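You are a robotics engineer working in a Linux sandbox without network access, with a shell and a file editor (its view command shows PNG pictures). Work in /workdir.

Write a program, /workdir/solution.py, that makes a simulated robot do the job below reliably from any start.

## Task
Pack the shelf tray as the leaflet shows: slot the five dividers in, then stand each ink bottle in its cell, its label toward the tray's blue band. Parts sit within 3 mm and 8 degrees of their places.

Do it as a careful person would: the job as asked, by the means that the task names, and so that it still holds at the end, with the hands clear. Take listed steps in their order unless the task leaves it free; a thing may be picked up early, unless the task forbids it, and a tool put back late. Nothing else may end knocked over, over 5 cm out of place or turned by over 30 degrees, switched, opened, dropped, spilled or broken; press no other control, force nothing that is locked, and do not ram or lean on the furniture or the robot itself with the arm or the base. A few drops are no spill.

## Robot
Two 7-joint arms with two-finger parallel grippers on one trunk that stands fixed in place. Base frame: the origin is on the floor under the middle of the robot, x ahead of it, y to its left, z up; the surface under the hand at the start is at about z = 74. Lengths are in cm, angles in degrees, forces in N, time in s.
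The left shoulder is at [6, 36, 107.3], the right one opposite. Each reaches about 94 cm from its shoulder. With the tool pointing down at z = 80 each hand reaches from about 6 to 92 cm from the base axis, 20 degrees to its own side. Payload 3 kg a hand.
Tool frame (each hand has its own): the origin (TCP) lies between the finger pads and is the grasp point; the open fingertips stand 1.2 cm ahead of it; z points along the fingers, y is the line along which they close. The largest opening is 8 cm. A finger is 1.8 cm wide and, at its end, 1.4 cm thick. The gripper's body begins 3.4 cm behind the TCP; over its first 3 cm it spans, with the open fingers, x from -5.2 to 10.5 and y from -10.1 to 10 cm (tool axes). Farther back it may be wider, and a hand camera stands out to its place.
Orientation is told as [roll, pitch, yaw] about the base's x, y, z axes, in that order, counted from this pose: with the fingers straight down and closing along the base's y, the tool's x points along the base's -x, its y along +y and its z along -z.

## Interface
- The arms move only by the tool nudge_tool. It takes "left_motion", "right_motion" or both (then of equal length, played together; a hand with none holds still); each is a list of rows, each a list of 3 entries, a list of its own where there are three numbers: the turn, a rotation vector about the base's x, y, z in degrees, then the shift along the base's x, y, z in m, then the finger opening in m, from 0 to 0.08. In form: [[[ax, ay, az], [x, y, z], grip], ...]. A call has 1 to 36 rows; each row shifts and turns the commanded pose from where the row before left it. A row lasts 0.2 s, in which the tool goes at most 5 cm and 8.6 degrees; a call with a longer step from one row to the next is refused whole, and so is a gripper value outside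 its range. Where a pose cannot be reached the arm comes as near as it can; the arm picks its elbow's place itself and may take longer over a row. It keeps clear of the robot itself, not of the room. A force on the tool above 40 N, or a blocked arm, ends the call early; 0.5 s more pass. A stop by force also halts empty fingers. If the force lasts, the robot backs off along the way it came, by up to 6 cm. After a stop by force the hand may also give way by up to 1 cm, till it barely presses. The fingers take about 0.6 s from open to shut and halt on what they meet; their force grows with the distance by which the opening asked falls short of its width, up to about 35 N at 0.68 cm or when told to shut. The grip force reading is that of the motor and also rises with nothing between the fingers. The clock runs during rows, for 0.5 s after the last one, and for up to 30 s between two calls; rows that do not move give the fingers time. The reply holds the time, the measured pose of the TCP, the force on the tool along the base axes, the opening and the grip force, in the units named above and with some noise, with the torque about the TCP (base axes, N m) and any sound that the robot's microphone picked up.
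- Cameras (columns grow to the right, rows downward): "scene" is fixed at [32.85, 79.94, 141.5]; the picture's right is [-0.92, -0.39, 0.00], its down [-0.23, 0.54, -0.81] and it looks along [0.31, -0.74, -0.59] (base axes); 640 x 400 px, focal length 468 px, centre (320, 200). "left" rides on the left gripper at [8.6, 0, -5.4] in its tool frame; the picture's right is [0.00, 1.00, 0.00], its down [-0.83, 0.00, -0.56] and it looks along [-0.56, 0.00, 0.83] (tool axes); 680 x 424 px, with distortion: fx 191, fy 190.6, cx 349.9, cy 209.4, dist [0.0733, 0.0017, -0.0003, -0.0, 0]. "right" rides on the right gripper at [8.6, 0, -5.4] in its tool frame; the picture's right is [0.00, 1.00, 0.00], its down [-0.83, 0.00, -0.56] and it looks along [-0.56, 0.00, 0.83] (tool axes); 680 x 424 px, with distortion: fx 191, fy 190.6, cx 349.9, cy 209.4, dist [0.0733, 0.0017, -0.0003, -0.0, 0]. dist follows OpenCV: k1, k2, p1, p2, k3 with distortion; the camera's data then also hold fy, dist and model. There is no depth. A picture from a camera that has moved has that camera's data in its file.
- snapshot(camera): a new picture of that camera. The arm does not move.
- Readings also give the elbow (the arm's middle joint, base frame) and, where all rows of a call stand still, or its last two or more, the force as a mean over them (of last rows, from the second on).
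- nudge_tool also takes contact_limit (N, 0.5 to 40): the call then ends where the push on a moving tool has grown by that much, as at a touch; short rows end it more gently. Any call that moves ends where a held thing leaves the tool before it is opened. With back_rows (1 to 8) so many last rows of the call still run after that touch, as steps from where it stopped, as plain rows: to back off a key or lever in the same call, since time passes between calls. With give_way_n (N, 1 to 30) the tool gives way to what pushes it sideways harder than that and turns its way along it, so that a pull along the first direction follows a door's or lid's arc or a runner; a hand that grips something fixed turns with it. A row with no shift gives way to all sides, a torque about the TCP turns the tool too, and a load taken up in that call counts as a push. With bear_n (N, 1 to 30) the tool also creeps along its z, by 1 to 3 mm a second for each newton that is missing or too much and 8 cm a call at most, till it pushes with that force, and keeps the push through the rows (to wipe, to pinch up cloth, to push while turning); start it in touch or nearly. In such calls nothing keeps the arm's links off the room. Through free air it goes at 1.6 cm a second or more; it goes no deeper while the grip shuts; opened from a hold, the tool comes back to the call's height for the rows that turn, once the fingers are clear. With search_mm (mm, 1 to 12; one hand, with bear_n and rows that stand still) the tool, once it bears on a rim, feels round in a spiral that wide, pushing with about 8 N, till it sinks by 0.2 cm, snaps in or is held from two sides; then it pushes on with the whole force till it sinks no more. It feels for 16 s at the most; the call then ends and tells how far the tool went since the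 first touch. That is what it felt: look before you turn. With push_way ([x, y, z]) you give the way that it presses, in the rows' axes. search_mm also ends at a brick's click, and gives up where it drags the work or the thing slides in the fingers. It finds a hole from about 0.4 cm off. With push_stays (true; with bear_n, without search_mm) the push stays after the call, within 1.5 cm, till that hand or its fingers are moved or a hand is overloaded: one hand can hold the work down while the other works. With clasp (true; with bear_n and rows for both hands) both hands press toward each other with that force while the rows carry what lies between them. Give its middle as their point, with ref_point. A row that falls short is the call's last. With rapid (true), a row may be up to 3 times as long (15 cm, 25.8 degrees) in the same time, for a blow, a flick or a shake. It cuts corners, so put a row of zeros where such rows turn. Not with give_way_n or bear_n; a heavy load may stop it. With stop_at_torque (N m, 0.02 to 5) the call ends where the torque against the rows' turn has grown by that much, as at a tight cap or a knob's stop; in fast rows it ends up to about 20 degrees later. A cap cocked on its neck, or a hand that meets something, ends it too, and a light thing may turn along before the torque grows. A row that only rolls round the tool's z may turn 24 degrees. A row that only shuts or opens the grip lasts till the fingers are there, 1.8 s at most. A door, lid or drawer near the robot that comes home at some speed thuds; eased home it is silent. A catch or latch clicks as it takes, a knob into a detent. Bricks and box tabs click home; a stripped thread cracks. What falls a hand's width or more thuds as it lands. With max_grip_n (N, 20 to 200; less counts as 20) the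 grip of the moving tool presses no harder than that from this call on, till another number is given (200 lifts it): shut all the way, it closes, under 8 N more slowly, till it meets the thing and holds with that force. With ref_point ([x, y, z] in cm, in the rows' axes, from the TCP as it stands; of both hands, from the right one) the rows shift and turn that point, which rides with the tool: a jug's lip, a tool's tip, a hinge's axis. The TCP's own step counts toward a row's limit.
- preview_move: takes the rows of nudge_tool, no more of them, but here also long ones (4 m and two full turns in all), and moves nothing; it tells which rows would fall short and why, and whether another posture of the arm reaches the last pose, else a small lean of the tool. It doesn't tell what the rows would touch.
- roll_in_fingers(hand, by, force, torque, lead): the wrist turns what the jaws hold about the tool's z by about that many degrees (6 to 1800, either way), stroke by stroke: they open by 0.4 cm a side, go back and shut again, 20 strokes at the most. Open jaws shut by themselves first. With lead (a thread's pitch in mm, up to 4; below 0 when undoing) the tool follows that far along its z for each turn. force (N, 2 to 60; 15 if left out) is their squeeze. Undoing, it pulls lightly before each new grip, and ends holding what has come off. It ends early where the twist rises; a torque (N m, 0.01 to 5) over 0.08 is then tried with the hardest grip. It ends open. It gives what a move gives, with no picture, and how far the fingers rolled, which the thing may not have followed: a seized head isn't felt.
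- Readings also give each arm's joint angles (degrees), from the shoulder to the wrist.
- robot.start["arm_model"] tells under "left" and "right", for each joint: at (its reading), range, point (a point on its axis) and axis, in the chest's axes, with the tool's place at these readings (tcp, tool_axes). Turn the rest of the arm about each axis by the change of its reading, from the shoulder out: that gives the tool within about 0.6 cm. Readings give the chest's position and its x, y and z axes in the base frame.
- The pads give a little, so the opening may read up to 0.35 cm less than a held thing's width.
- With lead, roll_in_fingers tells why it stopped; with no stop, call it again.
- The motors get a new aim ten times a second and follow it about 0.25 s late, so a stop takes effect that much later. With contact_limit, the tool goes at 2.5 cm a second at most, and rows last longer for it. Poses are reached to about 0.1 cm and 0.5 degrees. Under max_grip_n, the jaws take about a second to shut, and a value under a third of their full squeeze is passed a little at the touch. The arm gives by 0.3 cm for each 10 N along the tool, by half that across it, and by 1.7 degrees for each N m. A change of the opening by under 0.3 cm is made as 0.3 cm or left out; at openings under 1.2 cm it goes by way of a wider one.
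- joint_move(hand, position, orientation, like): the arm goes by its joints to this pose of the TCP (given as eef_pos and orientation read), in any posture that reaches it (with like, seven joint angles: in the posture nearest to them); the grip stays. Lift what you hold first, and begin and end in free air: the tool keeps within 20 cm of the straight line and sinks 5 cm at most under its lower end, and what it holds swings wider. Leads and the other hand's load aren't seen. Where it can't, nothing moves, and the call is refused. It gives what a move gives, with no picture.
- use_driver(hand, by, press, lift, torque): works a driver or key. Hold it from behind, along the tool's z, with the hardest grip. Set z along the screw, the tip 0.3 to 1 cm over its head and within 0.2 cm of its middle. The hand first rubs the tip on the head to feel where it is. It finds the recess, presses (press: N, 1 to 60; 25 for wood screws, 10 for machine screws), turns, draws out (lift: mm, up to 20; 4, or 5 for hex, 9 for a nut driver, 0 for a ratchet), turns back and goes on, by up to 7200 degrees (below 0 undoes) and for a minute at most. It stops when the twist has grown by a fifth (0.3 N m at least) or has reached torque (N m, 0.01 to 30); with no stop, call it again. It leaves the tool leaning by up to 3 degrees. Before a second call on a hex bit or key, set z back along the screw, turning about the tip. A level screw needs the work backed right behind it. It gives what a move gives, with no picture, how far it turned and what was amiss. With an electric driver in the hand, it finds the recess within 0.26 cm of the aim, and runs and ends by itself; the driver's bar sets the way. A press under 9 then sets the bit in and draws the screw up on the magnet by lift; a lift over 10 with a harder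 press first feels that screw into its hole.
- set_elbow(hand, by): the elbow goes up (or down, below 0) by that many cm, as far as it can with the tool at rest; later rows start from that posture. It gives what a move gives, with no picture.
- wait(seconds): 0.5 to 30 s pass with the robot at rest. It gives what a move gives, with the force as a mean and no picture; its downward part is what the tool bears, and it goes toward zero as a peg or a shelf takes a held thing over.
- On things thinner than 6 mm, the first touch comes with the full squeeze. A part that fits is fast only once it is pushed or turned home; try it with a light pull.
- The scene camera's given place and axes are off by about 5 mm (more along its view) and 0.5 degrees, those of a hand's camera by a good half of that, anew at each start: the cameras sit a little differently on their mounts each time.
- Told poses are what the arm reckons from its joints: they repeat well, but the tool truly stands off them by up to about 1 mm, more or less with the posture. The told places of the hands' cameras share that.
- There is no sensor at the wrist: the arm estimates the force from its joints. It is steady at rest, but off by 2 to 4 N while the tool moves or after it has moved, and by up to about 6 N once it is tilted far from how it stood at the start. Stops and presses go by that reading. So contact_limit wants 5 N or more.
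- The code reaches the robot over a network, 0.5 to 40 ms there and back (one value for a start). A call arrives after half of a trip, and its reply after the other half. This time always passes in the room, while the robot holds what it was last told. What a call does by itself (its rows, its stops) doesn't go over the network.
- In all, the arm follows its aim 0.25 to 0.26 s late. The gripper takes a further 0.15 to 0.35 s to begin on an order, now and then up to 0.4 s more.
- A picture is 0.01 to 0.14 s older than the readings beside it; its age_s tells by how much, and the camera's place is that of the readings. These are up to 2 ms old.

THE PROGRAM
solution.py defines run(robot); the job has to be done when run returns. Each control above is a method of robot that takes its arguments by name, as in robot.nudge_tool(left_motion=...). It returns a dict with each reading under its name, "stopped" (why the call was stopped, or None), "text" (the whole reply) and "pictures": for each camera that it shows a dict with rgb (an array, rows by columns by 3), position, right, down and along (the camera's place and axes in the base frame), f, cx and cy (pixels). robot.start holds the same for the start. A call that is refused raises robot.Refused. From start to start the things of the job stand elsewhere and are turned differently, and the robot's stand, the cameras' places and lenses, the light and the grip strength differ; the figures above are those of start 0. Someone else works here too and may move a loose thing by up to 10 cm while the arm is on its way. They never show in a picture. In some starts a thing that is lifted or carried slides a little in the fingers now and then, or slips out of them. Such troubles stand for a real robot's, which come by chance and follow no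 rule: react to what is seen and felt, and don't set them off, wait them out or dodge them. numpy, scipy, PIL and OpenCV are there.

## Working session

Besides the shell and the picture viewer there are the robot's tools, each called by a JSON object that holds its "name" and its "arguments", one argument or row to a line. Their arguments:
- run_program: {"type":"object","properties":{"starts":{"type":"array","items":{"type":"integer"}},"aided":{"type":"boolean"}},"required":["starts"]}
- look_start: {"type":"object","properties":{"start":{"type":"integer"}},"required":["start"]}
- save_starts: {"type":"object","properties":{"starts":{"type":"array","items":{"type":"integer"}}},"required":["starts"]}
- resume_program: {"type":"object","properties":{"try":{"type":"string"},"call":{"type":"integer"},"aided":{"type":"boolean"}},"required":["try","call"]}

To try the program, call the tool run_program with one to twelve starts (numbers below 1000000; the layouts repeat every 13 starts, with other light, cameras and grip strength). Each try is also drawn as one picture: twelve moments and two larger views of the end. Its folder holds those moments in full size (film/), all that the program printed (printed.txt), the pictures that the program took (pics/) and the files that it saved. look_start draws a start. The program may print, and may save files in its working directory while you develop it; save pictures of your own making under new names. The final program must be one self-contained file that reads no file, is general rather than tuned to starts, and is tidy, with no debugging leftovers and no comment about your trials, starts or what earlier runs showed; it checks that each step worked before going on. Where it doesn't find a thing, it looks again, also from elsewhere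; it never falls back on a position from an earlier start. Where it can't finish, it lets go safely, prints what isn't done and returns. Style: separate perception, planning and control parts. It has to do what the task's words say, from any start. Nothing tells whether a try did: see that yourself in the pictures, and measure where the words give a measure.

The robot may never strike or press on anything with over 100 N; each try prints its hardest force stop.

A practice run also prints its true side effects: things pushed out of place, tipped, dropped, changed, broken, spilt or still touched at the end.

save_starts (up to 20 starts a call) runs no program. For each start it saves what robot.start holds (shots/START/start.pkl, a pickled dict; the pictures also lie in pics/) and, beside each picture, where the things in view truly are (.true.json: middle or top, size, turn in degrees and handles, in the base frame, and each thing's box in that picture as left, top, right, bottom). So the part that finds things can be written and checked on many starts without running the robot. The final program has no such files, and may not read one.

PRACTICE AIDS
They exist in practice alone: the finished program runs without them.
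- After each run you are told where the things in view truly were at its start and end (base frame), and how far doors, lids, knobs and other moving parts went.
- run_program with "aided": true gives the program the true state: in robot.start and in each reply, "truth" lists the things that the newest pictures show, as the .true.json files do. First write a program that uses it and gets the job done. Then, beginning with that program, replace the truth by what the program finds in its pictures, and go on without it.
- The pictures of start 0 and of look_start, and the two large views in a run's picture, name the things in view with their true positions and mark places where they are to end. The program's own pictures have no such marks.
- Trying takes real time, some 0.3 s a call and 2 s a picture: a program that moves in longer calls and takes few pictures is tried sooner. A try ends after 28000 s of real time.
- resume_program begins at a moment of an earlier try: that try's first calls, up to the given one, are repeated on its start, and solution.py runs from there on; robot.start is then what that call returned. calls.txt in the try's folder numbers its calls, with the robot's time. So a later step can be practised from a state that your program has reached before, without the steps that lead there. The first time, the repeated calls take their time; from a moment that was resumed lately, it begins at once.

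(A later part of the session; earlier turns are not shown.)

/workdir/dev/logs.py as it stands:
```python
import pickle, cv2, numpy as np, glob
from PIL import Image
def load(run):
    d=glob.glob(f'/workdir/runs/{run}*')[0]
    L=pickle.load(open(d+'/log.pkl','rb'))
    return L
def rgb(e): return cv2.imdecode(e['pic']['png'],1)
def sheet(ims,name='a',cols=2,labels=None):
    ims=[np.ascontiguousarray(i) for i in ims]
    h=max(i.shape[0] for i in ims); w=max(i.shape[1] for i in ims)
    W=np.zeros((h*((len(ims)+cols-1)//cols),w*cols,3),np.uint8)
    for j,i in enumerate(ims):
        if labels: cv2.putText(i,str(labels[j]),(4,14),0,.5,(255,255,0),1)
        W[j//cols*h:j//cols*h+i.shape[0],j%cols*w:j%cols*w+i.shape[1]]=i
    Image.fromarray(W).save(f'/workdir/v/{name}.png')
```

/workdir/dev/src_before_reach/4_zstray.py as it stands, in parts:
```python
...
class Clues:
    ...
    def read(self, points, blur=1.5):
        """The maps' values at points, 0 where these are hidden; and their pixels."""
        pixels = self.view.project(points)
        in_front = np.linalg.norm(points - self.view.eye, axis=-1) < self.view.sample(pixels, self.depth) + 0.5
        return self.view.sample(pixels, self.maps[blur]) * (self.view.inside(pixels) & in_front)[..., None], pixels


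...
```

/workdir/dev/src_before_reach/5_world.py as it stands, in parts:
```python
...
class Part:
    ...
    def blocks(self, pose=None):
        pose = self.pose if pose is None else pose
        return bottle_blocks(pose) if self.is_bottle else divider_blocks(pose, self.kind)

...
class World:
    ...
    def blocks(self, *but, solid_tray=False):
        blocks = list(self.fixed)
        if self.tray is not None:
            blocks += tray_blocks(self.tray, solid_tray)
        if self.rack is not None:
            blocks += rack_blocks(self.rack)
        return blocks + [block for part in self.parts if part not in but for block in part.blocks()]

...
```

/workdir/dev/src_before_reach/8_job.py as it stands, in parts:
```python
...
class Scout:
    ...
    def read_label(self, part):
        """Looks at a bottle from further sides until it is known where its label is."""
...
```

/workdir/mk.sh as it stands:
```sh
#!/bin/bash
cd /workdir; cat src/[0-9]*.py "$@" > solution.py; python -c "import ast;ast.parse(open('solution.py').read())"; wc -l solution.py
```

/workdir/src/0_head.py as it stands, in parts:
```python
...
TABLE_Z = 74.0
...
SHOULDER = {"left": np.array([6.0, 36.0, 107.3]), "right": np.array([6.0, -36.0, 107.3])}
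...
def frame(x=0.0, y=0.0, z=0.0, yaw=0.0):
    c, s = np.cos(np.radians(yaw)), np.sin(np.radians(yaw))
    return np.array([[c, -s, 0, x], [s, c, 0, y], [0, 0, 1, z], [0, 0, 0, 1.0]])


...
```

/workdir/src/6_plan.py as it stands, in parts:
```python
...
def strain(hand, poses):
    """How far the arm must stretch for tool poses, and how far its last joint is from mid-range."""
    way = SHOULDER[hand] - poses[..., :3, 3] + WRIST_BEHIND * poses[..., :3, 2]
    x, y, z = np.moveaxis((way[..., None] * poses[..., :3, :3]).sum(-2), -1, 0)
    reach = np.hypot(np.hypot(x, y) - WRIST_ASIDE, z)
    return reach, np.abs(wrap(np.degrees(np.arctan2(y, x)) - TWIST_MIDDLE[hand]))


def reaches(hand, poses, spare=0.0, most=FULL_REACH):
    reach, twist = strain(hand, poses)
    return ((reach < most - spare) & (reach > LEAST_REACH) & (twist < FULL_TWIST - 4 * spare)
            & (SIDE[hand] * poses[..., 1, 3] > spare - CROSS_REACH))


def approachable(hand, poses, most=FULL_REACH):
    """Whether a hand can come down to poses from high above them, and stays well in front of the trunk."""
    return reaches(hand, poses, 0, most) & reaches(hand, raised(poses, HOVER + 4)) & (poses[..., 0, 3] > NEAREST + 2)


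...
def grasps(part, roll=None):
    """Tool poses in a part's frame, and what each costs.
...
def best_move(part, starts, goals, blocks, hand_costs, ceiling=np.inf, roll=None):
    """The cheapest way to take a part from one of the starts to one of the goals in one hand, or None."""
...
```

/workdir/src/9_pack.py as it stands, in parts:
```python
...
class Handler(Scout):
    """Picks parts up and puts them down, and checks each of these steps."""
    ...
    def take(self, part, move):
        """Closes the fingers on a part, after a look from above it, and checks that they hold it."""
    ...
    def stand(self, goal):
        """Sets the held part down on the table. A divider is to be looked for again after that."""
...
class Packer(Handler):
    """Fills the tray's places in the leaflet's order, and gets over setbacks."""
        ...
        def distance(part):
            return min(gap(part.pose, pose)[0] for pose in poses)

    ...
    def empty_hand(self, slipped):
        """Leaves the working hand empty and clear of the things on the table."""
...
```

```bash
cd /workdir && cat src/7_control.py src/8_job.py
```

```text
# ======================================================================================
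# Control
# ======================================================================================

HOME = {hand: tool_frame([60, 22 * SIDE[hand], 106], 0) for hand in HANDS}


class Setback(Exception):
    """A step did not work; the job looks again and plans anew."""


class Slipped(Setback):
    """What the hand held has left it."""


class Stopped(Setback):
    """The arm met a force that it didn't expect."""


class FellShort(Setback):
    """The arm could not follow a path from the posture that it was in."""


class NoPath(Setback):
    """No path was found, and nothing has moved."""


class Arm:
    """One arm with its gripper and camera. It keeps the commanded pose, on which each row builds."""

    def __init__(self, robot, hand):
        self.robot, self.hand, self.mount = robot, hand, Mount()
        self.part = self.hold = None
        self._read(robot.start)
        self.aim, self.grip = self.pose, self.opening

    def _read(self, reply):
        rotation = Rotation.from_euler("xyz", reply[f"{self.hand}_orientation"], degrees=True).as_matrix()
        self.pose = rigid(reply[f"{self.hand}_eef_pos"], rotation @ TOOL_DOWN)
        self.opening, self.joints = reply[f"{self.hand}_opening"], reply[f"{self.hand}_joint angles"]
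        if self.part:
            self.part.pose = self.pose @ self.hold.pose

    def _rows(self, poses):
        rows = []
        for pose in poses:
            rows.append([turn_of(pose @ inverse(self.aim)).tolist(), ((pose - self.aim)[:3, 3] / 100).tolist(),
                         float(np.clip(self.grip, 0, 8) / 100)])
            self.aim = pose
        return rows

    def follow(self, poses, touch=None):
        """Goes through the poses, one a row. With touch (N) it stops at a contact, and tells whether it did."""
        options = {"contact_limit": touch} if touch else {}
        for first in range(0, len(poses), 36):
            before = self.aim
            try:
                reply = self.robot.nudge_tool(**{f"{self.hand}_motion": self._rows(poses[first:first + 36])}, **options)
            except self.robot.Refused as refusal:
                self.aim = before
                raise Setback(f"a move was refused: {refusal}") from refusal
            self._read(reply)
            shift, angle = gap(self.aim, self.pose)
            stopped = reply["stopped"]
            self.aim = self.pose if stopped or shift > 0.25 or angle > 1 else between(self.aim, self.pose, 0.25)
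            if self.part and self.grip == 0 and ("left the tool" in (stopped or "") or self.opening < 0.1):
                raise Slipped(f"the {self.part.name} slipped out of the fingers")
            if stopped and touch:
                return True
            if stopped:
                raise Stopped(f"the {self.hand} arm was {stopped}")
            if shift > 1.0 or angle > 5:
                raise FellShort(f"the {self.hand} arm fell short")
        return False

    def glide(self, *legs, step=3.0, touch=None):
        """Goes along each leg, a pose or a list of poses, and comes to rest at the end of each."""
        poses, last = [], self.aim
        for leg in legs:
            path = [last, *np.reshape(leg, (-1, 4, 4))]
            if any(max(gap(last, pose)) > 0.02 for pose in path):
                poses += paced(path, step) + [path[-1]]
            last = path[-1]
        return self.follow(poses, touch)

    def feel_down(self, depth, press):
        """Sinks slowly, by depth at most; after a touch it goes press further. Tells whether it touched."""
        touched = self.glide(raised(self.aim, -depth), step=0.2, touch=6)
        if touched:
            self.follow([raised(self.aim, -press)])
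        return touched

    def set_fingers(self, opening):
        """Opens or shuts the fingers. Their first touch on a thin thing can stop them, so they get a second go."""
        self.grip = opening
        try:
            self.follow([self.aim])
        except Stopped:
            self.follow([self.aim])

    def raise_elbow(self):
        """Brings the elbow back up if it has wandered to one side, as it does over many moves."""
        if abs(self.joints[2]) > 25:
            try:
                self._read(self.robot.set_elbow(hand=self.hand, by=20))
            except self.robot.Refused as refusal:
                print(f"The {self.hand} elbow stays where it is: {refusal}")

    def unwind(self):
        """Rises and goes by the joints to the home pose, into the natural posture."""
        pose = HOME[self.hand]
        with contextlib.suppress(FellShort):
            self.glide(raised(self.aim, max(0.0, pose[2, 3] - self.aim[2, 3])))
        angles = Rotation.from_matrix(pose[:3, :3] @ TOOL_DOWN).as_euler("xyz", degrees=True)
        try:
            self._read(self.robot.joint_move(hand=self.hand, position=pose[:3, 3].tolist(), orientation=angles.tolist(),
                                             like=[float(angle) for angle in natural_posture(self.hand, pose)]))
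        except self.robot.Refused as refusal:
            raise Setback(f"the {self.hand} arm found no way: {refusal}") from refusal
        self.aim = self.pose

    def picture(self):
        return View(self.robot.snapshot(camera=self.hand)["pictures"][self.hand], self.mount, self.opening)


# ======================================================================================
# The job: moving about and looking
# ======================================================================================

PARKED = {hand: tool_frame([60, 55 * SIDE[hand], 101], 0) for hand in HANDS}
SURVEY = {"left": [tool_frame([47, 16, 98], -15, -10), tool_frame([75, 8, 98], -45), tool_frame([70, 36, 97], 0)],
          "right": [tool_frame([45, -28, 98], 0, -10), tool_frame([70, -46, 98], 40), tool_frame([75, -20, 98], -10),
                    tool_frame([58, 2, 98], -40)]}


class GiveUp(Exception):
    """There is no way to do a step."""


class Scout:
    """Moves the empty hands about, one at a time, and finds out where things are."""

    def __init__(self, robot):
        self.robot = robot
        self.arms = {hand: Arm(robot, hand) for hand in HANDS}
        self.arm = self.arms["left"]
        self.world = World()

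    def other(self, arm):
        return self.arms["right" if arm.hand == "left" else "left"]

    def obstacles(self, arm, *but):
        """Everything that an arm has to keep clear of, the other hand included."""
        other = Block(frame(*self.other(arm).pose[:2, 3], TABLE_Z + 30), (12, 12, 30), 6)
        return self.world.blocks(*but, solid_tray=True) + [other]

    def hand_costs(self):
        return {hand: 0.6 * (hand != self.arm.hand) for hand in HANDS}

    def use(self, hand):
        """Makes a hand the working one, after parking the other."""
        arm = self.arms[hand]
        if gap(self.other(arm).pose, PARKED[self.other(arm).hand])[0] > 2:
            self.fly(self.other(arm), PARKED[self.other(arm).hand])
        self.arm = arm
        return arm

    def fly(self, arm, pose, floor=BOTTLE_HEIGHT + 2):
        """Takes an empty hand to a pose, above the bottles all the way; by way of a fresh posture if need be."""
        relief = Relief(self.obstacles(arm), floor, 2.5, 2.0)
        for afresh in (False, True) if abs(arm.joints[2]) < 80 else (True,):
            if afresh:
                arm.unwind()
            found = route(arm.hand, arm.aim, pose, hand_points(arm.grip), relief, 0.35, 0.0)
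            if found:
                with contextlib.suppress(FellShort):
                    arm.glide(*legs(arm.aim, found[0], pose), step=4.7)
                    arm.raise_elbow()
                    return
        raise Setback(f"there is no way for the {arm.hand} hand")

    def look(self):
        """A picture from the working hand, with the world brought up to date from it."""
        view = self.arm.picture()
        self.world.track_tray(view)
        self.world.track_bottles(view)
        return view

    def go_to_see(self, target, distances, merit, floor=BOTTLE_HEIGHT + 2, least=-np.inf):
        """Takes a camera to where it looks at a point and merit(eye) is high; tells whether there is such a place."""
        options = []
        for hand, arm in self.arms.items():
            for pose in viewpoints(hand, target, distances, self.world.blocks(), floor):
                travel = np.dot(gap(arm.pose, pose), (0.002, 0.0004)) + 0.15 * (arm is not self.arm)
                gain = merit(apply(pose, CAMERA_MOUNT[:3, 3]))
                if gain > least:
                    options.append((gain - travel - 0.05 * effort(hand, pose), hand, pose))
        if options:
            _, hand, pose = max(options, key=lambda option: option[0])
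            self.fly(self.use(hand), pose, floor)
        return bool(options)

    def views_round(self, target, count, distances=(20, 26), floor=BOTTLE_HEIGHT + 2):
        """Pictures of a point from as different sides as there are, one after another."""
        ways = []

        def merit(eye):
            way = (eye - target) / np.linalg.norm(eye - target)
            return min([np.linalg.norm(way - other) for other in ways], default=1.0) - 2 * abs(way[2] - 0.85)

        for _ in range(count):
            if not self.go_to_see(target, distances, merit, floor):
                return
            view = self.look()
            ways.append((view.eye - target) / np.linalg.norm(view.eye - target))
            yield view

    def sweep(self):
        """Pictures of the whole table."""
        views = []
        for hand in sorted(HANDS, key=lambda hand: hand != self.arm.hand):
            for pose in SURVEY[hand]:
                self.fly(self.use(hand), pose, floor=20)
                views.append(self.arm.picture())
        return views

    def tray_views(self, hand, tray):
        """Three close pictures of the tray, with the hand turned between them."""
        way = np.append(tray[:2, 3] - SHOULDER[hand][:2], 0)
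        views, points = [], hand_points(8)
        for yaw in (-85, 0, 85):
            pose = tool_frame(tray[:3, 3] + [0, 0, 14.5], np.degrees(np.arctan2(way[1], way[0])) + yaw)
            while strain(hand, pose)[0] > FULL_REACH - 1 or clearance(apply(pose, points), self.world.fixed) < 3:
                pose[:3, 3] -= way / np.linalg.norm(way)
            self.fly(self.use(hand), pose)
            views.append(self.arm.picture())
        return views

    def survey(self):
        """Finds the tray, sets the cameras right by it, and finds everything else."""
        world = self.world
        views = [View(self.robot.start["pictures"][hand], arm.mount, arm.opening) for hand, arm in self.arms.items()]
        self.fly(self.arms["right"], PARKED["right"], floor=20)
        for _ in range(4):
            views += self.sweep()
            if self.find_tray(views):
                break
            views = []
        else:
            raise GiveUp("the tray was not found")
        world.fixed = leaflet_blocks(views, world.tray)
        self.find_rack(views)
        for view in views:
            world.track_bottles(view)
        for part in world.parts:
            part.faces = np.zeros(4)
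            for view in views if part.is_bottle else ():
                if bottle_filling(view, part.kind, part.pose, world.screens(part))[1] > 0.6:
                    world.weigh_label(part, view)
        self.find_band(views)

    def find_tray(self, views):
        """Finds the tray but for a half turn, and each camera's mount. Adds its pictures to the views."""
        guesses = tray_guesses(views)
        for guess in guesses:
            self.world.fixed = leaflet_blocks(views, guess)
            tray = self.calibrate_at(self.arm.hand, guess, views)
            if tray is not None:
                tray = self.calibrate_at(self.other(self.arm).hand, tray, views)
                if tray is not None:
                    self.world.move_tray(tray)
                return tray is not None
        return False

    def calibrate_at(self, hand, guess, views):
        """Sets a hand's camera right by the tray, and returns the tray's pose; None if it isn't near the guess."""
        close = self.tray_views(hand, guess)
        fit = calibrate(close, fit_tray(close, [guess, *tray_guesses(close)]).pose, rim_strips())
        shares = [fit_strips([view], fit.pose, rim_strips(), (), (0.3,)).share for view in close]
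        if fit.share < 0.4 or min(shares) <= 0.3:
            self.arm.mount.error = np.eye(4)
            return None
        views += close
        return fit.pose

    def find_rack(self, views):
        world = self.world
        brown = table_map(views, RACK_THICKNESS, brownness)
        for guess in rack_guesses(brown):
            close = []
            for view in self.views_round(guess[:3, 3] + [0, 0, 4], 3, (17, 20)):
                close.append(view)
                fit = fit_rack(close, guess)
                if fit.share > 0.65 and fit.count >= 16:
                    world.rack = fit.pose
                    world.fixed += carton_blocks(brown, fit.pose)
                    for k, slot in enumerate(RACK_SLOTS):
                        world.parts.append(Part("short" if k else "long", fit.pose @ slot))
                    return
        raise GiveUp("the dividers were not found")

    def find_band(self, views):
        """Turns the tray's frame so that the blue band is on its -y wall."""
        world = self.world
        screens = [block for part in world.parts for block in part.blocks()]
        likely = -1 if sum(band_evidence(view, world.tray, screens) for view in views) > 0 else 1
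        evidence = 0.0
        for side in (likely, -likely, likely, -likely):
            if abs(evidence) > 0.3:
                break
            self.go_to_see(world.tray[:3, 3], (22, 27), lambda eye: side * apply(inverse(world.tray), eye)[1] / 20)
            view = self.look()
            if self.refind_tray():
                evidence += band_evidence(view, world.tray, screens)
        if abs(evidence) < 0.15:
            raise GiveUp("the tray's blue band was not found")
        world.move_tray(world.tray @ frame(yaw=180 * (evidence < 0)))

    def refind_tray(self, pictures=None):
        """Looks in one picture after another for the tray, if it has moved; tells whether its place is known."""
        world, views = self.world, []
        if not world.tray_missing:
            return True
        for view in pictures or self.views_round(world.tray[:3, 3], 4, (26, 30), floor=13):
            views.append(view)
            if not world.tray_missing:
                break
            fit = fit_tray(views, [world.tray] + [turned_like(pose, world.tray) for pose in tray_guesses(views)])
            if fit.share > 0.5 and fit.count >= 8:
                world.move_tray(fit.pose)
                break
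        return not world.tray_missing

    def look_everywhere(self):
        views = self.sweep()
        for view in views:
            self.world.track_bottles(view)
        return views

    def read_label(self, part):
        """Looks at a bottle from further sides until it is known where its label is."""
        world = self.world

        def merit(eye):
            gain = 0.0
            for k in np.flatnonzero(part.faces > -LABEL_SURE):
                face = part.pose @ frame(yaw=90 * k)
                middle = apply(face, [[0, -BOTTLE_HALF, 3.3]])
                slant = -face[:3, 1] @ (eye - middle[0]) / np.linalg.norm(eye - middle)
                gain += ramp(slant, 0.25, 0.6) * all(block.entry(eye, middle)[0] >= 1 for block in world.screens(part))
            return gain * all(np.linalg.norm(eye - other) > 5 for other in part.eyes)

        while not part.is_labelled and len(part.eyes) < 4:
            if not self.go_to_see(apply(part.pose, [0, 0, 4]), (18, 24), merit, least=0.2):
                return
            eye = self.look().eye
            part.eyes.append(eye)
            if part.missing:
                raise Setback(f"the {part.name} is not where it was")

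    def search_round(self, part, spot):
        """Looks for a missing part from several sides of a spot. Returns further spots that seem worth a look."""
        world, views = self.world, []
        distances, floor = ((22, 26), 13) if part.is_bottle else ((18, 22), 11)
        for view in self.views_round(spot, 4, distances, floor):
            if not part.missing:
                return []
            views.append(view)
        if not views or not self.refind_tray():
            return []
        world.track_rack(views)
        clues = world.clues(part, views)
        found = world.find_bottle(part, clues) if part.is_bottle else world.find_divider(part, clues, spot)
        return [] if found else world.leads(part, clues, 1)

    def locate(self, part):
        """Looks for a missing part round the place where it was last, then all over the table."""
        for spot in self.search_round(part, np.append(part.middle[:2], TABLE_Z + 2.5)):
            self.search_round(part, spot)
        if part.missing:
            for spot in self.world.leads(part, self.world.clues(part, self.look_everywhere()), 3):
                if part.missing:
                    self.search_round(part, spot)
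        if part.missing:
            part.failures += 1
            raise Setback(f"the {part.name} was not found")
```

```bash
cd /workdir && cat > dev/h_far.py <<'EOF'

# dev: plant bottles at the edge of reach, then do the normal job
def _plant(self):
    global FULL_REACH
    world = self.world
    keep = FULL_REACH
    FULL_REACH = 71.85
    reaches.__defaults__ = (0.0, 71.85); approachable.__defaults__ = (71.85,)
    wanted = [("right", 12, 91.3), ("left", -12, 90.8), ("right", 22, 90.2)]
    done = []
    for hand, heading, h in wanted:
        best = None
        for hh in np.arange(h, h - 1.6, -0.2):
            for dh in (0, 4, -4, 8, -8):
                xy = SHOULDER[hand][:2] + hh * frame(yaw=heading + dh)[:2, 0]
                if min(b.distance(np.array([[*xy, 76.0]]))[0] for b in world.blocks()) < 7: continue
                goals = [frame(*xy, TABLE_Z, yaw) for yaw in range(0, 360, 10)]
                for part in world.parts:
                    if part.is_bottle and part.is_loose and part.kind not in done:
                        m = best_move(part, [part.pose], goals, world.blocks(part), {hand: 0})
                        if m and (best is None or m.cost < best[1].cost): best = part, m, hh
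                if best: break
            if best: break
        if not best: print('PLANT none', hand, heading, h); continue
        part, m, hh = best
        print('PLANT', part.name, hand, 'h %.1f' % hh, m.goal[:2, 3].round(1), 'reach', strain(hand, m.goal @ m.grasp)[0].round(2))
        try:
            self.read_label(part)
            m = best_move(part, [part.pose], [m.goal], world.blocks(part), {hand: 0}) or m
            self.take(part, m); self.stand(m.goal); done.append(part.kind)
        except Setback as s:
            print('PLANT setback', s); self.empty_hand(isinstance(s, Slipped))
    FULL_REACH = keep
    reaches.__defaults__ = (0.0, keep); approachable.__defaults__ = (keep,)
_survey = Packer.survey
def _s(self):
    _survey(self); _plant(self)
Packer.survey = _s
_take = Handler.take
def _t(self, part, move):
    r = strain(move.hand, move.start @ move.grasp)[0]
    if r > 70.0: print('TAKE far', part.name, move.hand, 'reach %.2f' % r, 'offset %.1f' % np.hypot(*move.grasp[:2, 3]))
    _take(self, part, move)
Handler.take = _t
MAX_CALLS = 700
EOF
./mk.sh dev/tail.py dev/h_far.py; cat dev/sc.py dev/score.py
```

```text
2948 solution.py
"""sc.py RUNPREFIX [div]: messages and a short verdict"""
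import sys,glob,os,re,pickle; sys.path.insert(0,'/workdir/dev')
from score import *
for d in sorted(glob.glob(f'/workdir/runs/{sys.argv[1]}*')):
    print('==',os.path.basename(d),end=' ')
    L=[e for e in pickle.load(open(d+'/log.pkl','rb')) if e['truth']] if os.path.exists(d+'/log.pkl') else []
    if L:
        keep=lambda t: len(sys.argv)<3 or 'bottle' not in t['name']
        e=max(L[-8:],key=lambda e:(sum('holder' not in t['name'] and keep(t) for t in e['truth']),e['n']))
        print(score([t for t in e['truth'] if keep(t)])[:300],'calls',L[-1]['n'],end='')
    print(); n=0
    for l in open(d+'/printed.txt'):
        m=re.match(r' *(\d+) +[\d.]+ ',l)
        if m: n=m.group(1)
        elif l.strip(): print('    ',n,l.rstrip()[:110])
"""score.py RUNPREFIX : deviations at the end of aided runs (from the logged truth)"""
import sys,glob,os; sys.path.insert(0,'/workdir/dev')
import pickle, numpy as np
COL=("red","orange","green","blue","purple")
def score(things):
    tray=[t for t in things if t['name']=='shelf tray']
    if not tray: return 'no tray in view'
    tray=tray[0]; a=np.radians(tray['yaw']); R=np.array([[np.cos(a),np.sin(a)],[-np.sin(a),np.cos(a)]])
    bad=[];worst=0;wa=0;cells=set()
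    for t in things:
        p=R@(np.array(t['centre'][:2])-tray['centre'][:2]); dy=t['yaw']-tray['yaw']; n=t['name']
        if 'bottle' in n:
            g=(-10+5*COL.index(n.split()[0]),2.5*np.sign(p[1])); ang=abs((dy+180)%360-180); z=78.3
        elif n=='long divider': g=(0,0); ang=abs((dy+90)%180-90); z=76.2
        elif n=='short divider': g=(min((-7.5,-2.5,2.5,7.5),key=lambda x:abs(x-p[0])),0); ang=abs(dy%180-90); z=76.2
        else: continue
        d=np.linalg.norm([*(p-g),t['centre'][2]-z]); cells.add(g); worst=max(worst,d); wa=max(wa,ang)
        if d>0.3 or ang>8 or t.get('tilt',0)>3: bad.append((n,p.round(2).tolist(),t['centre'][2],ang,t.get('tilt')))
    return f"{len(cells)}/15 worst {worst:.2f} cm {wa:.0f} deg {'BAD '+str(bad) if bad else 'ok'}"
if __name__=='__main__':
  for d in sorted(glob.glob(f'/workdir/runs/{sys.argv[1]}*')):
    print('==',os.path.basename(d),end=' ')
    if os.path.exists(d+'/log.pkl'):
        L=[e for e in pickle.load(open(d+'/log.pkl','rb')) if e['truth']]
        if L:
            e=max(L[-8:],key=lambda e:(sum('holder' not in t['name'] for t in e['truth']),e['n']))
            print(score(e['truth']),'calls',L[-1]['n'],end='')
    print()
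    import re
    for l in open(d+'/printed.txt'):
        if l.strip() and not re.match(r' *\d+ +[\d.]+ ',l): print('    ',l.rstrip()[:200])
```

{"name": "run_program", "arguments": {
  "starts": [0,5],
  "aided": true
}}

```text
start 0: the program ran to its end; ended at 485 s after 277 calls; force stops 0; side effects: none; picture: runs/037_start0/film.png
truly, at the start (base frame, cm): shelf tray middle [59.3, 4.1, 76.0], turned -83.0 degrees; long divider middle [78.9, 36.9, 76.6], turned -72.0 degrees; short divider middle [67.6, 41.2, 76.6], turned 18.0 degrees; short divider middle [69.2, 35.9, 76.6], turned 18.0 degrees; short divider middle [70.9, 30.7, 76.6], turned 18.0 degrees; short divider middle [72.6, 25.4, 76.6], turned 18.0 degrees; red ink bottle middle [75.2, -21.6, 77.9], turned -103.0 degrees; red ink bottle middle [62.4, -16.4, 77.9], turned -10.0 degrees; orange ink bottle middle [75.8, 9.6, 77.9], turned 108.0 degrees; orange ink bottle middle [60.9, -24.7, 77.9], turned -79.0 degrees; green ink bottle middle [73.2, -13.3, 77.9], turned -37.0 degrees; green ink bottle middle [57.0, -38.9, 77.9], turned -81.0 degrees; blue ink bottle middle [83.8, -25.7, 77.9], turned -29.0 degrees; blue ink bottle middle [40.6, -25.6, 77.9], turned 84.0 degrees; purple ink bottle middle [70.5, -29.4, 77.9], turned -99.0 degrees; purple ink bottle middle [43.2, -0.4, 77.9], turned -149.0 degrees
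truly, at the end (base frame, cm): shelf tray middle [59.3, 4.3, 76.0], turned -84.0 degrees; long divider middle [59.3, 4.3, 76.2], turned -84.0 degrees; short divider middle [58.5, 11.8, 76.2], turned 6.0 degrees; short divider middle [59.0, 6.8, 76.2], turned 6.0 degrees; short divider middle [59.7, 1.8, 76.2], turned 6.0 degrees; short divider middle [60.1, -3.1, 76.2], turned 6.0 degrees; red ink bottle middle [60.6, 14.5, 78.3], turned -84.0 degrees; red ink bottle middle [55.6, 14.0, 78.3], turned -84.0 degrees; orange ink bottle middle [56.3, 9.1, 78.3], turned -84.0 degrees; orange ink bottle middle [61.3, 9.6, 78.3], turned -83.0 degrees; green ink bottle middle [56.8, 4.1, 78.3], turned -83.0 degrees; green ink bottle middle [61.7, 4.6, 78.3], turned -83.0 degrees; blue ink bottle middle [62.3, -0.4, 78.3], turned -83.0 degrees; blue ink bottle middle [57.4, -0.9, 78.3], turned -83.0 degrees; purple ink bottle middle [62.9, -5.3, 78.3], turned -83.0 degrees; purple ink bottle middle [58.0, -5.8, 78.3], turned -84.0 degrees

start 5: the program ran to its end; ended at 589 s after 306 calls; force stops 0; side effects: none; picture: runs/037_start5/film.png
truly, at the start (base frame, cm): shelf tray middle [75.0, -0.2, 76.0], turned -176.0 degrees; long divider middle [84.2, 31.1, 76.6], turned -100.0 degrees; short divider middle [76.2, 40.2, 76.6], turned -10.0 degrees; short divider middle [75.2, 34.8, 76.6], turned -10.0 degrees; short divider middle [74.2, 29.4, 76.6], turned -10.0 degrees; short divider middle [73.3, 24.0, 76.6], turned -10.0 degrees; red ink bottle middle [80.2, -35.3, 77.9], turned -89.0 degrees; red ink bottle middle [91.5, -28.5, 77.9], turned 138.0 degrees; orange ink bottle middle [75.7, -14.6, 77.9], turned -39.0 degrees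; orange ink bottle middle [60.5, -11.8, 77.9], turned -90.0 degrees; green ink bottle middle [52.7, -16.6, 77.9], turned 95.0 degrees; green ink bottle middle [45.1, -23.8, 77.9], turned 61.0 degrees; blue ink bottle middle [54.6, -0.7, 77.9], turned -143.0 degrees; blue ink bottle middle [84.3, -45.2, 77.9], turned 139.0 degrees; purple ink bottle middle [81.2, -24.9, 77.9], turned -126.0 degrees; purple ink bottle middle [51.0, -38.5, 77.9], turned -1.0 degrees
truly, at the end (base frame, cm): shelf tray middle [74.9, 0.0, 76.0], turned -175.0 degrees; long divider middle [74.9, 0.0, 76.2], turned 5.0 degrees; short divider middle [77.4, 0.2, 76.2], turned -85.0 degrees; short divider middle [72.4, -0.2, 76.2], turned -85.0 degrees; short divider middle [67.5, -0.6, 76.2], turned -85.0 degrees; short divider middle [82.3, 0.6, 76.2], turned -85.0 degrees; red ink bottle middle [85.0, -1.6, 78.3], turned -173.0 degrees; red ink bottle middle [84.5, 3.4, 78.3], turned -175.0 degrees; orange ink bottle middle [79.6, 2.9, 78.3], turned -175.0 degrees; orange ink bottle middle [80.1, -2.1, 78.3], turned -175.0 degrees; green ink bottle middle [74.8, 2.4, 78.3], turned -175.0 degrees; green ink bottle middle [75.2, -2.5, 78.3], turned -175.0 degrees; blue ink bottle middle [69.9, 2.1, 78.3], turned -176.0 degrees; blue ink bottle middle [70.1, -3.0, 78.3], turned -175.0 degrees; purple ink bottle middle [65.2, -3.4, 78.3], turned -175.0 degrees; purple ink bottle middle [64.9, 1.8, 78.3], turned -176.0 degrees
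```

```bash
cd /workdir && python dev/sc.py 037; grep -n -A8 "TAKE far" runs/037_start0/printed.txt | cut -c1-210 | head -70
```

```text
== 037_start0 15/15 worst 0.18 cm 1 deg ok calls 277
     37 PLANT none right 12 91.3
     37 PLANT purple bottle left h 90.2 [96.  29.7] reach 71.74
     40 PLANT setback the purple bottle is not where it was
     40 PLANT none right 22 90.2
     277 The tray is packed.
     277 cpu 51
== 037_start5 15/15 worst 0.26 cm 2 deg ok calls 306
     35 PLANT none right 12 91.3
     35 PLANT blue bottle left h 90.8 [96.6 29.7] reach 71.48
     48 PLANT none right 22 90.2
     48 TAKE far long divider left reach 70.68 offset 5.0
     167 TAKE far blue bottle right reach 70.17 offset 0.0
     264 TAKE far blue bottle left reach 71.47 offset 0.5
     306 The tray is packed.
     306 cpu 64
```

```bash
cd /workdir && python - <<'EOF'
import re
s=open('dev/h_far.py').read()
s=s.replace('wanted = [("right", 12, 91.3), ("left", -12, 90.8), ("right", 22, 90.2)]','wanted = [("right", 12, 91.6), ("left", -12, 91.6), ("right", 0, 91.2)]')
s=s.replace('for dh in (0, 4, -4, 8, -8):','for dh in (0, 4, -4, 8, -8, 12, -12, 16, -16):')
s=s.replace('< 7: continue','< 5: continue')
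s=s.replace("goals = [frame(*xy, TABLE_Z, yaw) for yaw in range(0, 360, 10)]","goals = [frame(*xy, TABLE_Z, yaw) for yaw in range(0, 360, 30)] + [frame(*xy, TABLE_Z, heading + dh)]")
s=s.replace("                for part in world.parts:\n","                if not any(approachable(hand, g @ grasps(next(p for p in world.parts if p.is_bottle))[0]).any() for g in goals): continue\n                for part in world.parts:\n")
open('dev/h_far.py','w').write(s)
EOF
sed -n 1,400p src/5_world.py | grep -n "def blocks" -A16 | head -60; cat dev/mc2.py
```

```text
46:    def blocks(self, pose=None):
47-        pose = self.pose if pose is None else pose
48-        return bottle_blocks(pose) if self.is_bottle else divider_blocks(pose, self.kind)
49-
50-    def surface(self, pose):
51-        return np.vstack([block.surface(1.0) for block in self.blocks(pose)])
52-
53-    def put(self, pose):
54-        """Notes that it is somewhere new, turned in some unknown way."""
55-        self.pose, self.place, self.missing, self.seen_from = pose, None, False, 99.0
56-        self.faces, self.eyes = np.zeros(4), []
57-
58-
59-def tray_blocks(pose, solid=False):
60-    (x, y), z = TRAY_HALF, TRAY_HEIGHT / 2
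61-    if solid:
62-        return [Block(pose @ frame(z=z), (x, y, z))]
--
119:    def blocks(self, *but, solid_tray=False):
120-        blocks = list(self.fixed)
121-        if self.tray is not None:
122-            blocks += tray_blocks(self.tray, solid_tray)
123-        if self.rack is not None:
124-            blocks += rack_blocks(self.rack)
125-        return blocks + [block for part in self.parts if part not in but for block in part.blocks()]
126-
127-    def screens(self, *but):
128-        """What may hide things from a camera."""
129-        blocks = [] if self.tray is None else tray_blocks(self.tray)
130-        parts = [part for part in self.parts if part not in but and not part.missing]
131-        return blocks + [block for part in parts for block in part.blocks()]
132-
133-    def on_open_table(self, pose):
134-        """Whether a bottle in this pose stands on the table, beside the tray and the rack."""
135-        bases = tray_blocks(self.tray, True) + ([] if self.rack is None else rack_blocks(self.rack)[:1])
exec(open('/workdir/dev/D.py').read())
from multiprocessing import Pool
RUNS=sorted(glob.glob('/workdir/runs/031_*'))+['/workdir/runs/029_start181']
def h(p): return min(np.linalg.norm(p[:2]-SHOULDER[s][:2]) for s in HANDS)
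def job(d):
    L=pickle.load(open(d+'/log.pkl','rb'))
    e=next(e for e in L if e.get('state') and sum(p['place'] is not None for p in e['state']['parts'])==5)
    w=world(e); rng=np.random.default_rng(1); out=[]; hc={k:0 for k in HANDS}
    for part in [p for p in w.parts if p.is_bottle]:
        home=part.pose; blocks=w.blocks(part)
        for _ in range(14):
            a,r=rng.uniform(0,2*np.pi),rng.uniform(5,10)
            pose=frame(home[0,3]+r*np.cos(a),home[1,3]+r*np.sin(a),TABLE_Z,rng.uniform(0,360))
            if min(b.distance(apply(pose,[[0,0,0.5],[0,0,3]])).min() for b in w.blocks(part,solid_tray=True))<3.2: continue
            part.pose=pose; part.tried=[]
            spots=stands(part,blocks)
            ok=best_move(part,[pose],spots,blocks,hc) is not None
            free=ok or best_move(part,[pose],spots,w.blocks(*[p for p in w.parts if p.is_bottle]),hc) is not None
            bare=free or best_move(part,[pose],spots,[],hc) is not None
            out.append((os.path.basename(d),*pose[:2,3],h(pose[:3,3]),ok,free,bare))
        part.pose=home
    return out
if __name__=='__main__':
    with Pool(4) as p: R=sum(p.map(job,RUNS),[])
    print(len(R),'ok',np.mean([r[4] for r in R]),'free',np.mean([r[5] for r in R]),'bare',np.mean([r[6] for r in R]))
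    for r in sorted(R,key=lambda r:r[3]):
        if not r[4]: print(r[0],'%.1f %.1f h %.1f'%r[1:4],r[4:])
    print('farthest ok',sorted(r[3] for r in R if r[4])[-5:])
```

```bash
cd /workdir && ./mk.sh dev/tail.py dev/h_far.py
```

```text
2949 solution.py
```

{"name": "run_program", "arguments": {
  "starts": [2,7,9],
  "aided": true
}}

```text
start 2: the program ran to its end; ended at 663 s after 355 calls; force stops 0; side effects: none; picture: runs/038_start2/film.png
truly, at the start (base frame, cm): shelf tray middle [52.9, 9.7, 76.0], turned -9.0 degrees; long divider middle [67.4, 39.1, 76.6], turned -61.0 degrees; short divider middle [55.5, 41.0, 76.6], turned 29.0 degrees; short divider middle [58.2, 36.2, 76.6], turned 29.0 degrees; short divider middle [60.8, 31.4, 76.6], turned 29.0 degrees; short divider middle [63.5, 26.6, 76.6], turned 29.0 degrees; red ink bottle middle [50.3, -17.2, 77.9], turned -163.0 degrees; red ink bottle middle [90.8, -31.2, 77.9], turned 56.0 degrees; orange ink bottle middle [82.6, -10.8, 77.9], turned -41.0 degrees; orange ink bottle middle [67.5, -27.0, 77.9], turned 52.0 degrees; green ink bottle middle [74.5, 2.4, 77.9], turned -162.0 degrees; green ink bottle middle [82.9, -22.1, 77.9], turned -30.0 degrees; blue ink bottle middle [68.0, -5.5, 77.9], turned -64.0 degrees; blue ink bottle middle [41.4, -34.7, 77.9], turned 84.0 degrees; purple ink bottle middle [46.1, -8.0, 77.9], turned -2.0 degrees; purple ink bottle middle [73.6, -17.5, 77.9], turned -105.0 degrees
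truly, at the end (base frame, cm): shelf tray middle [52.8, 9.7, 76.0], turned -9.0 degrees; long divider middle [52.9, 9.7, 76.2], turned -9.0 degrees; short divider middle [45.5, 10.8, 76.2], turned -99.0 degrees; short divider middle [50.4, 10.1, 76.2], turned -99.0 degrees; short divider middle [55.3, 9.3, 76.2], turned -99.0 degrees; short divider middle [60.3, 8.5, 76.2], turned -99.0 degrees; red ink bottle middle [43.3, 13.6, 78.3], turned -9.0 degrees; red ink bottle middle [42.7, 8.7, 78.3], turned -8.0 degrees; orange ink bottle middle [48.4, 12.8, 78.3], turned -9.0 degrees; orange ink bottle middle [47.6, 7.9, 78.3], turned -10.0 degrees; green ink bottle middle [52.4, 7.1, 78.3], turned -9.0 degrees; green ink bottle middle [53.4, 12.1, 78.3], turned -8.0 degrees; blue ink bottle middle [58.3, 11.3, 78.3], turned -8.0 degrees; blue ink bottle middle [57.5, 6.4, 78.3], turned -11.0 degrees; purple ink bottle middle [62.4, 5.5, 78.3], turned -9.0 degrees; purple ink bottle middle [63.2, 10.6, 78.3], turned -9.0 degrees

start 7: the program ran to its end; ended at 552 s after 287 calls; force stops 0; side effects: none; picture: runs/038_start7/film.png
truly, at the start (base frame, cm): shelf tray middle [60.8, 5.1, 76.0], turned -85.0 degrees; long divider middle [63.7, 42.7, 76.6], turned -59.0 degrees; short divider middle [51.7, 44.2, 76.6], turned 31.0 degrees; short divider middle [54.6, 39.5, 76.6], turned 31.0 degrees; short divider middle [57.4, 34.8, 76.6], turned 31.0 degrees; short divider middle [60.3, 30.1, 76.6], turned 31.0 degrees; red ink bottle middle [73.8, -15.8, 77.9], turned 15.0 degrees; red ink bottle middle [79.9, 4.6, 77.9], turned -111.0 degrees; orange ink bottle middle [49.3, 5.3, 77.9], turned -156.0 degrees; orange ink bottle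 middle [45.7, -7.0, 77.9], turned 161.0 degrees; green ink bottle middle [61.0, -14.3, 77.9], turned 164.0 degrees; green ink bottle middle [62.0, -21.5, 77.9], turned -70.0 degrees; blue ink bottle middle [80.4, -24.2, 77.9], turned 93.0 degrees; blue ink bottle middle [47.8, -41.7, 77.9], turned -59.0 degrees; purple ink bottle middle [80.9, -40.2, 77.9], turned -32.0 degrees; purple ink bottle middle [72.7, -24.1, 77.9], turned 55.0 degrees
truly, at the end (base frame, cm): shelf tray middle [60.6, 5.2, 76.0], turned -86.0 degrees; long divider middle [60.6, 5.2, 76.2], turned -86.0 degrees; short divider middle [60.1, 12.7, 76.2], turned 4.0 degrees; short divider middle [60.4, 7.7, 76.2], turned 4.0 degrees; short divider middle [60.8, 2.7, 76.2], turned 4.0 degrees; short divider middle [61.1, -2.3, 76.2], turned 4.0 degrees; red ink bottle middle [62.5, 15.3, 78.3], turned -86.0 degrees; red ink bottle middle [57.4, 15.0, 78.3], turned -87.0 degrees; orange ink bottle middle [57.8, 10.1, 78.3], turned -84.0 degrees; orange ink bottle middle [62.8, 10.4, 78.3], turned -86.0 degrees; green ink bottle middle [58.1, 5.0, 78.3], turned -86.0 degrees; green ink bottle middle [63.1, 5.4, 78.3], turned -85.0 degrees; blue ink bottle middle [58.5, 0.0, 78.3], turned -86.0 degrees; blue ink bottle middle [63.5, 0.4, 78.3], turned -85.0 degrees; purple ink bottle middle [63.8, -4.7, 78.3], turned -86.0 degrees; purple ink bottle middle [58.9, -4.9, 78.3], turned -85.0 degrees

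start 9: the program ran to its end; ended at 603 s after 329 calls; force stops 0; side effects: none; picture: runs/038_start9/film.png
truly, at the start (base frame, cm): shelf tray middle [57.1, 5.7, 76.0], turned 175.0 degrees; long divider middle [70.5, 30.7, 76.6], turned -103.0 degrees; short divider middle [63.0, 40.2, 76.6], turned -13.0 degrees; short divider middle [61.7, 34.9, 76.6], turned -13.0 degrees; short divider middle [60.4, 29.5, 76.6], turned -13.0 degrees; short divider middle [59.2, 24.2, 76.6], turned -13.0 degrees; red ink bottle middle [45.7, -16.7, 77.9], turned 144.0 degrees; red ink bottle middle [60.9, -25.7, 77.9], turned 71.0 degrees; orange ink bottle middle [55.7, -12.4, 77.9], turned 81.0 degrees; orange ink bottle middle [78.1, -2.2, 77.9], turned -108.0 degrees; green ink bottle middle [68.2, -36.2, 77.9], turned 151.0 degrees; green ink bottle middle [79.1, -26.2, 77.9], turned 77.0 degrees; blue ink bottle middle [80.5, -18.5, 77.9], turned 138.0 degrees; blue ink bottle middle [90.2, -27.0, 77.9], turned 25.0 degrees; purple ink bottle middle [93.5, -38.7, 77.9], turned 41.0 degrees; purple ink bottle middle [78.7, -35.3, 77.9], turned -103.0 degrees
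truly, at the end (base frame, cm): shelf tray middle [57.8, 5.7, 76.0], turned 176.0 degrees; long divider middle [57.8, 5.6, 76.2], turned -4.0 degrees; short divider middle [65.3, 5.1, 76.2], turned -94.0 degrees; short divider middle [60.3, 5.5, 76.2], turned -94.0 degrees; short divider middle [55.3, 5.8, 76.2], turned -94.0 degrees; short divider middle [50.3, 6.2, 76.2], turned -94.0 degrees; red ink bottle middle [68.0, 7.3, 78.3], turned 176.0 degrees; red ink bottle middle [67.6, 2.4, 78.3], turned 176.0 degrees; orange ink bottle middle [62.6, 2.8, 78.3], turned 175.0 degrees; orange ink bottle middle [63.1, 7.9, 78.3], turned 176.0 degrees; green ink bottle middle [58.0, 8.1, 78.3], turned 176.0 degrees; green ink bottle middle [57.8, 3.2, 78.3], turned 176.0 degrees; blue ink bottle middle [52.8, 3.5, 78.3], turned 177.0 degrees; blue ink bottle middle [53.1, 8.4, 78.3], turned 176.0 degrees; purple ink bottle middle [48.1, 8.8, 78.3], turned 177.0 degrees; purple ink bottle middle [47.6, 3.8, 78.3], turned 176.0 degrees
```

```bash
cd /workdir && python dev/sc.py 038
```

```text
== 038_start2 15/15 worst 0.22 cm 2 deg ok calls 355
     37 PLANT orange bottle right h 91.6 [ 96.7 -23.3] reach 71.8
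     50 PLANT green bottle left h 91.6 [97.4 42.4] reach 71.69
     65 PLANT none right 0 91.2
     155 TAKE far orange bottle right reach 70.12 offset 0.0
     211 TAKE far red bottle right reach 70.73 offset 0.0
     236 Setback: the red bottle slipped out of the fingers.
     259 TAKE far orange bottle right reach 71.75 offset 0.5
     261 Setback: the orange bottle is not where it was.
     263 TAKE far orange bottle right reach 71.36 offset 1.0
     265 Setback: the orange bottle is not where it was.
     269 TAKE far orange bottle right reach 71.75 offset 0.5
     279 Setback: the right arm fell short.
     304 TAKE far green bottle left reach 71.74 offset 1.0
     355 The tray is packed.
     355 cpu 89
== 038_start7 15/15 worst 0.12 cm 2 deg ok calls 287
     37 PLANT none right 12 91.6
     37 PLANT orange bottle left h 91.6 [97.6 36. ] reach 71.68
     51 PLANT none right 0 91.2
     212 TAKE far orange bottle left reach 71.73 offset 1.0
     287 The tray is packed.
     287 cpu 104
== 038_start9 15/15 worst 0.20 cm 1 deg ok calls 329
     37 PLANT orange bottle right h 91.6 [86.9  7. ] reach 71.69
     52 PLANT red bottle left h 91.6 [97.6 36. ] reach 71.68
     67 PLANT green bottle right h 90.4 [ 92.9 -60.9] reach 71.59
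     71 PLANT setback the green bottle is not where it was
     225 TAKE far red bottle left reach 71.75 offset 1.0
     274 TAKE far blue bottle right reach 70.58 offset 0.0
     287 TAKE far purple bottle right reach 70.70 offset 0.0
     329 The tray is packed.
     329 cpu 74
```

```bash
cd /workdir && awk '$1>=254 && $1<=300 || /TAKE|Setback/' runs/038_start2/printed.txt | cut -c1-230 | tail -62; cat dev/D.py
```

```text
TAKE far orange bottle right reach 70.12 offset 0.0
TAKE far red bottle right reach 70.73 offset 0.0
Setback: the red bottle slipped out of the fingers.
 254  471.1 snap r pack>check_hold>look
 255  472.5 nudge r pack>line_up n3 p[42.65, 8.66, 87.2] o[0.1, 0.0, 66.4] F[-1.2, 1.1, -1.0] g2.71 j[42, 22, 9] 
 256  475.6 nudge r pack>lower n13 p[42.66, 8.62, 81.76] o[0.1, -0.4, 66.4] F[0.0, 0.4, -1.2] g2.71 j[42, 28, 8] 
 257  476.7 nudge r pack>let_go n1 p[42.66, 8.62, 81.76] o[0.1, -0.4, 66.4] F[-0.1, 0.2, -0.1] g3.61 j[42, 28, 8] 
 258  478.2 nudge r pack>let_go n5 p[42.62, 8.56, 89.8] o[0.1, -0.4, 66.3] F[-0.4, 0.1, 0.6] g3.61 j[41, 19, 10] 
 259  478.2 snap r pack>look
TAKE far orange bottle right reach 71.75 offset 0.5
 260  484.6 nudge r take>hover_over>fly n16 p[95.83, -23.82, 89.63] o[0.1, -49.6, 17.4] F[-0.5, -0.9, -1.9] g5.03 j[2, 70, 12] 
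 261  484.6 snap r take>hover_over>look
Setback: the orange bottle is not where it was.
 263  487.2 snap r look
TAKE far orange bottle right reach 71.36 offset 1.0
 264  495.3 nudge r take>hover_over>fly n30 p[95.43, -23.75, 89.63] o[0.1, 49.9, -175.3] F[-0.3, -0.9, -0.5] g5.03 j[-7, 73, 24] 
 265  495.3 snap r take>hover_over>look
Setback: the orange bottle is not where it was.
 267  497.7 snap r look
 268  503.7 nudge r read_label>fly n23 p[89.08, -29.82, 89.88] o[-0.1, -19.8, 39.9] F[0.0, 0.1, -1.6] g5.03 j[-11, 61, 24] 
 269  503.7 snap r read_label>look
TAKE far orange bottle right reach 71.75 offset 0.5
 270  508.7 nudge r take>hover_over>fly n8 p[95.86, -23.83, 89.6] o[-0.1, -49.9, 17.1] F[0.7, -0.3, -1.5] g5.03 j[-1, 71, 16] 
 271  508.7 snap r take>hover_over>look
 272  510.6 nudge r take n4 p[96.0, -23.78, 83.96] o[0.3, -50.0, 19.7] F[-0.6, 0.2, -1.1] g5.03 j[-2, 82, 22] 
 273  512.5 nudge r take n7 p[95.93, -23.74, 81.53] o[-0.1, -50.1, 20.2] F[-1.3, 0.0, -2.1] g5.03 j[1, 90, 23] 
 274  514.1 nudge r take n1 p[95.95, -23.78, 81.58] o[-0.1, -50.2, 20.1] F[-1.0, -0.2, -1.5] g2.71 j[1, 90, 23] 
 275  514.1 snap r take>hold_of_bottle
 276  517.7 nudge r stand>carry n13 p[73.32, -22.38, 83.35] o[-0.1, -50.0, 13.4] F[-0.7, -1.0, -2.6] g2.71 j[6, 44, 6] 
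 277  517.7 snap r stand>check_hold>look
 278  519.0 nudge r stand>line_up n3 p[73.35, -22.36, 83.45] o[-0.1, -50.0, 13.4] F[-1.6, -0.5, -2.7] g2.71 j[7, 44, 4] 
 279  520.4 nudge r stand>lower n6 p[73.41, -22.27, 82.59] o[-0.1, -50.0, 13.5] F[-1.2, 0.1, -2.1] g2.71 j[7, 46, 4] 
Setback: the right arm fell short.
 280  522.3 nudge r empty_hand>set_aside>stand>carry n6 p[73.31, -22.32, 83.35] o[-0.1, -50.0, 13.4] F[0.0, -1.2, -3.7] g2.71 j[7, 44, 4] 
 281  522.3 snap r empty_hand>set_aside>stand>check_hold>look
 282  523.7 nudge r empty_hand>set_aside>stand>line_up n3 p[73.28, -22.42, 83.38] o[-0.1, -49.9, 13.9] F[0.2, -0.9, -2.9] g2.71 j[6, 44, 5] 
 283  525.6 nudge r empty_hand>set_aside>stand>lower n6 p[73.4, -22.37, 81.91] o[0.4, -49.5, 13.6] F[-0.8, -0.2, -2.9] g2.71 j[2, 47, 10] 
 284  526.8 nudge r empty_hand>set_aside>stand>let_go n1 p[73.41, -22.35, 81.95] o[0.0, -49.3, 14.3] F[-1.2, -0.2, -2.3] g3.61 j[2, 47, 10] 
 285  528.4 nudge r empty_hand>set_aside>stand>let_go n5 p[73.36, -22.4, 89.78] o[0.0, -49.5, 14.2] F[-0.4, 0.0, -1.6] g3.61 j[2, 35, 11] 
 286  528.4 snap r empty_hand>set_aside>stand>look
 288  530.7 snap r look
 289  535.8 nudge r read_label>fly n15 p[75.36, -31.84, 89.84] o[-0.4, -20.1, 100.3] F[-0.4, 0.9, -0.7] g3.61 j[-47, 63, 65] 
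 290  537.4 set_e r read_label>fly n0 p[75.37, -31.79, 89.91] o[-0.3, -20.3, 100.3] F[0.5, 1.0, -0.2] g3.61 j[-22, 42, 27] 
 291  537.4 snap r read_label>look
 292  539.8 nudge r take>hover_over>fly n7 p[73.73, -22.34, 89.29] o[0.3, 0.0, 86.9] F[-1.0, -0.1, -0.7] g5.01 j[-2, 38, 15] 
 293  539.8 snap r take>hover_over>look
 294  541.5 nudge r take n4 p[73.7, -22.39, 83.68] o[-0.1, 0.2, 86.0] F[0.4, 0.5, -0.2] g5.01 j[0, 42, 14] 
 295  543.5 nudge r take n7 p[73.75, -22.39, 81.29] o[-0.1, 0.2, 86.0] F[-0.4, 0.4, 0.7] g5.01 j[0, 45, 13] 
 296  545.1 nudge r take n1 p[73.73, -22.41, 81.29] o[-0.2, -0.3, 85.9] F[-0.2, 0.1, 0.1] g2.73 j[0, 45, 14] 
 297  545.1 snap r take>hold_of_bottle
 298  550.6 nudge r pack>carry n23 p[47.52, 7.84, 87.08] o[-0.3, -0.3, 81.6] F[-0.2, 0.5, -1.4] g2.73 j[27, 27, 20] 
 299  550.6 snap r pack>check_hold>look
 300  552.1 nudge r pack>line_up n3 p[47.52, 7.82, 87.04] o[-0.3, -0.3, 81.1] F[-0.1, 0.3, -1.7] g2.73 j[27, 27, 20] 
TAKE far green bottle left reach 71.74 offset 1.0
import glob,sys,pickle,os
sys.path.insert(0,'/workdir/dev')
exec(''.join(open(f).read() for f in sorted(glob.glob('/workdir/src/[0-9]*.py'))))
import logs
np.set_printoptions(suppress=True,linewidth=200,precision=2)
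def load(run): return {e['n'] if e['n'] else 'start'+e['hand']:e for e in logs.load(run)}
def view(e,L=None):
    m=Mount()
    if e['state']: m.error=e['state']['mounts'][e['hand']]
    if L is not None: m.error=L[-1]['state']['mounts'][e['hand']]
    return View(dict(e['pic'],rgb=logs.rgb(e)),m,e['opening'])
def world(e):
    s=e['state']; w=World(); w.tray=s['tray']; w.rack=s['rack']; w.fixed=[Block(p,h) for p,h in s['fixed']]
    w.parts=[Part(**{k:copy.deepcopy(v) for k,v in p.items() if k in Part.__dataclass_fields__}) for p in s['parts']]; return w
def tframe(t): return frame(t['centre'][0],t['centre'][1],t['foot_top_z'][0],t['yaw'])
def tget(e,n): return [t for t in e['truth'] or [] if n in t['name']]
def show(v): return np.clip(v.rgb*170,0,255).astype(np.uint8)
def xyy(p): return np.array([*p[:3,3],yaw_of(p)])
def crop(v,center,half_cm,marks=None,pose=None,out=340,pts=None):
    c=v.project(np.array(center)[None])[0]; r=half_cm*v.focal[0]/np.linalg.norm(v.eye-center)*1.15; k=out/2/r
    A=np.array([[k,0,out/2-k*c[0]],[0,k,out/2-k*c[1]]]); im=cv2.warpAffine(show(v),A,(out,out),flags=cv2.INTER_CUBIC)
    def dot(p,col):
        for q in p: cv2.circle(im,tuple(((q*k+A[:,2])*16).astype(int)),24,col,-1,cv2.LINE_AA,4)
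    if marks is not None: dot(marks.pixels,(255,255,0)); dot(v.project(apply(pose,marks.points)),(0,255,255))
    if pts is not None: dot(v.project(pts),(255,255,255))
    return im
def short(t): return t.replace('work>','').replace('fill>advance>','').replace('views_round>','').replace('go_to_see>','')
def tilt_of(pose):
    return np.degrees(np.arccos(np.clip(pose[2, 2], -1, 1)))
```

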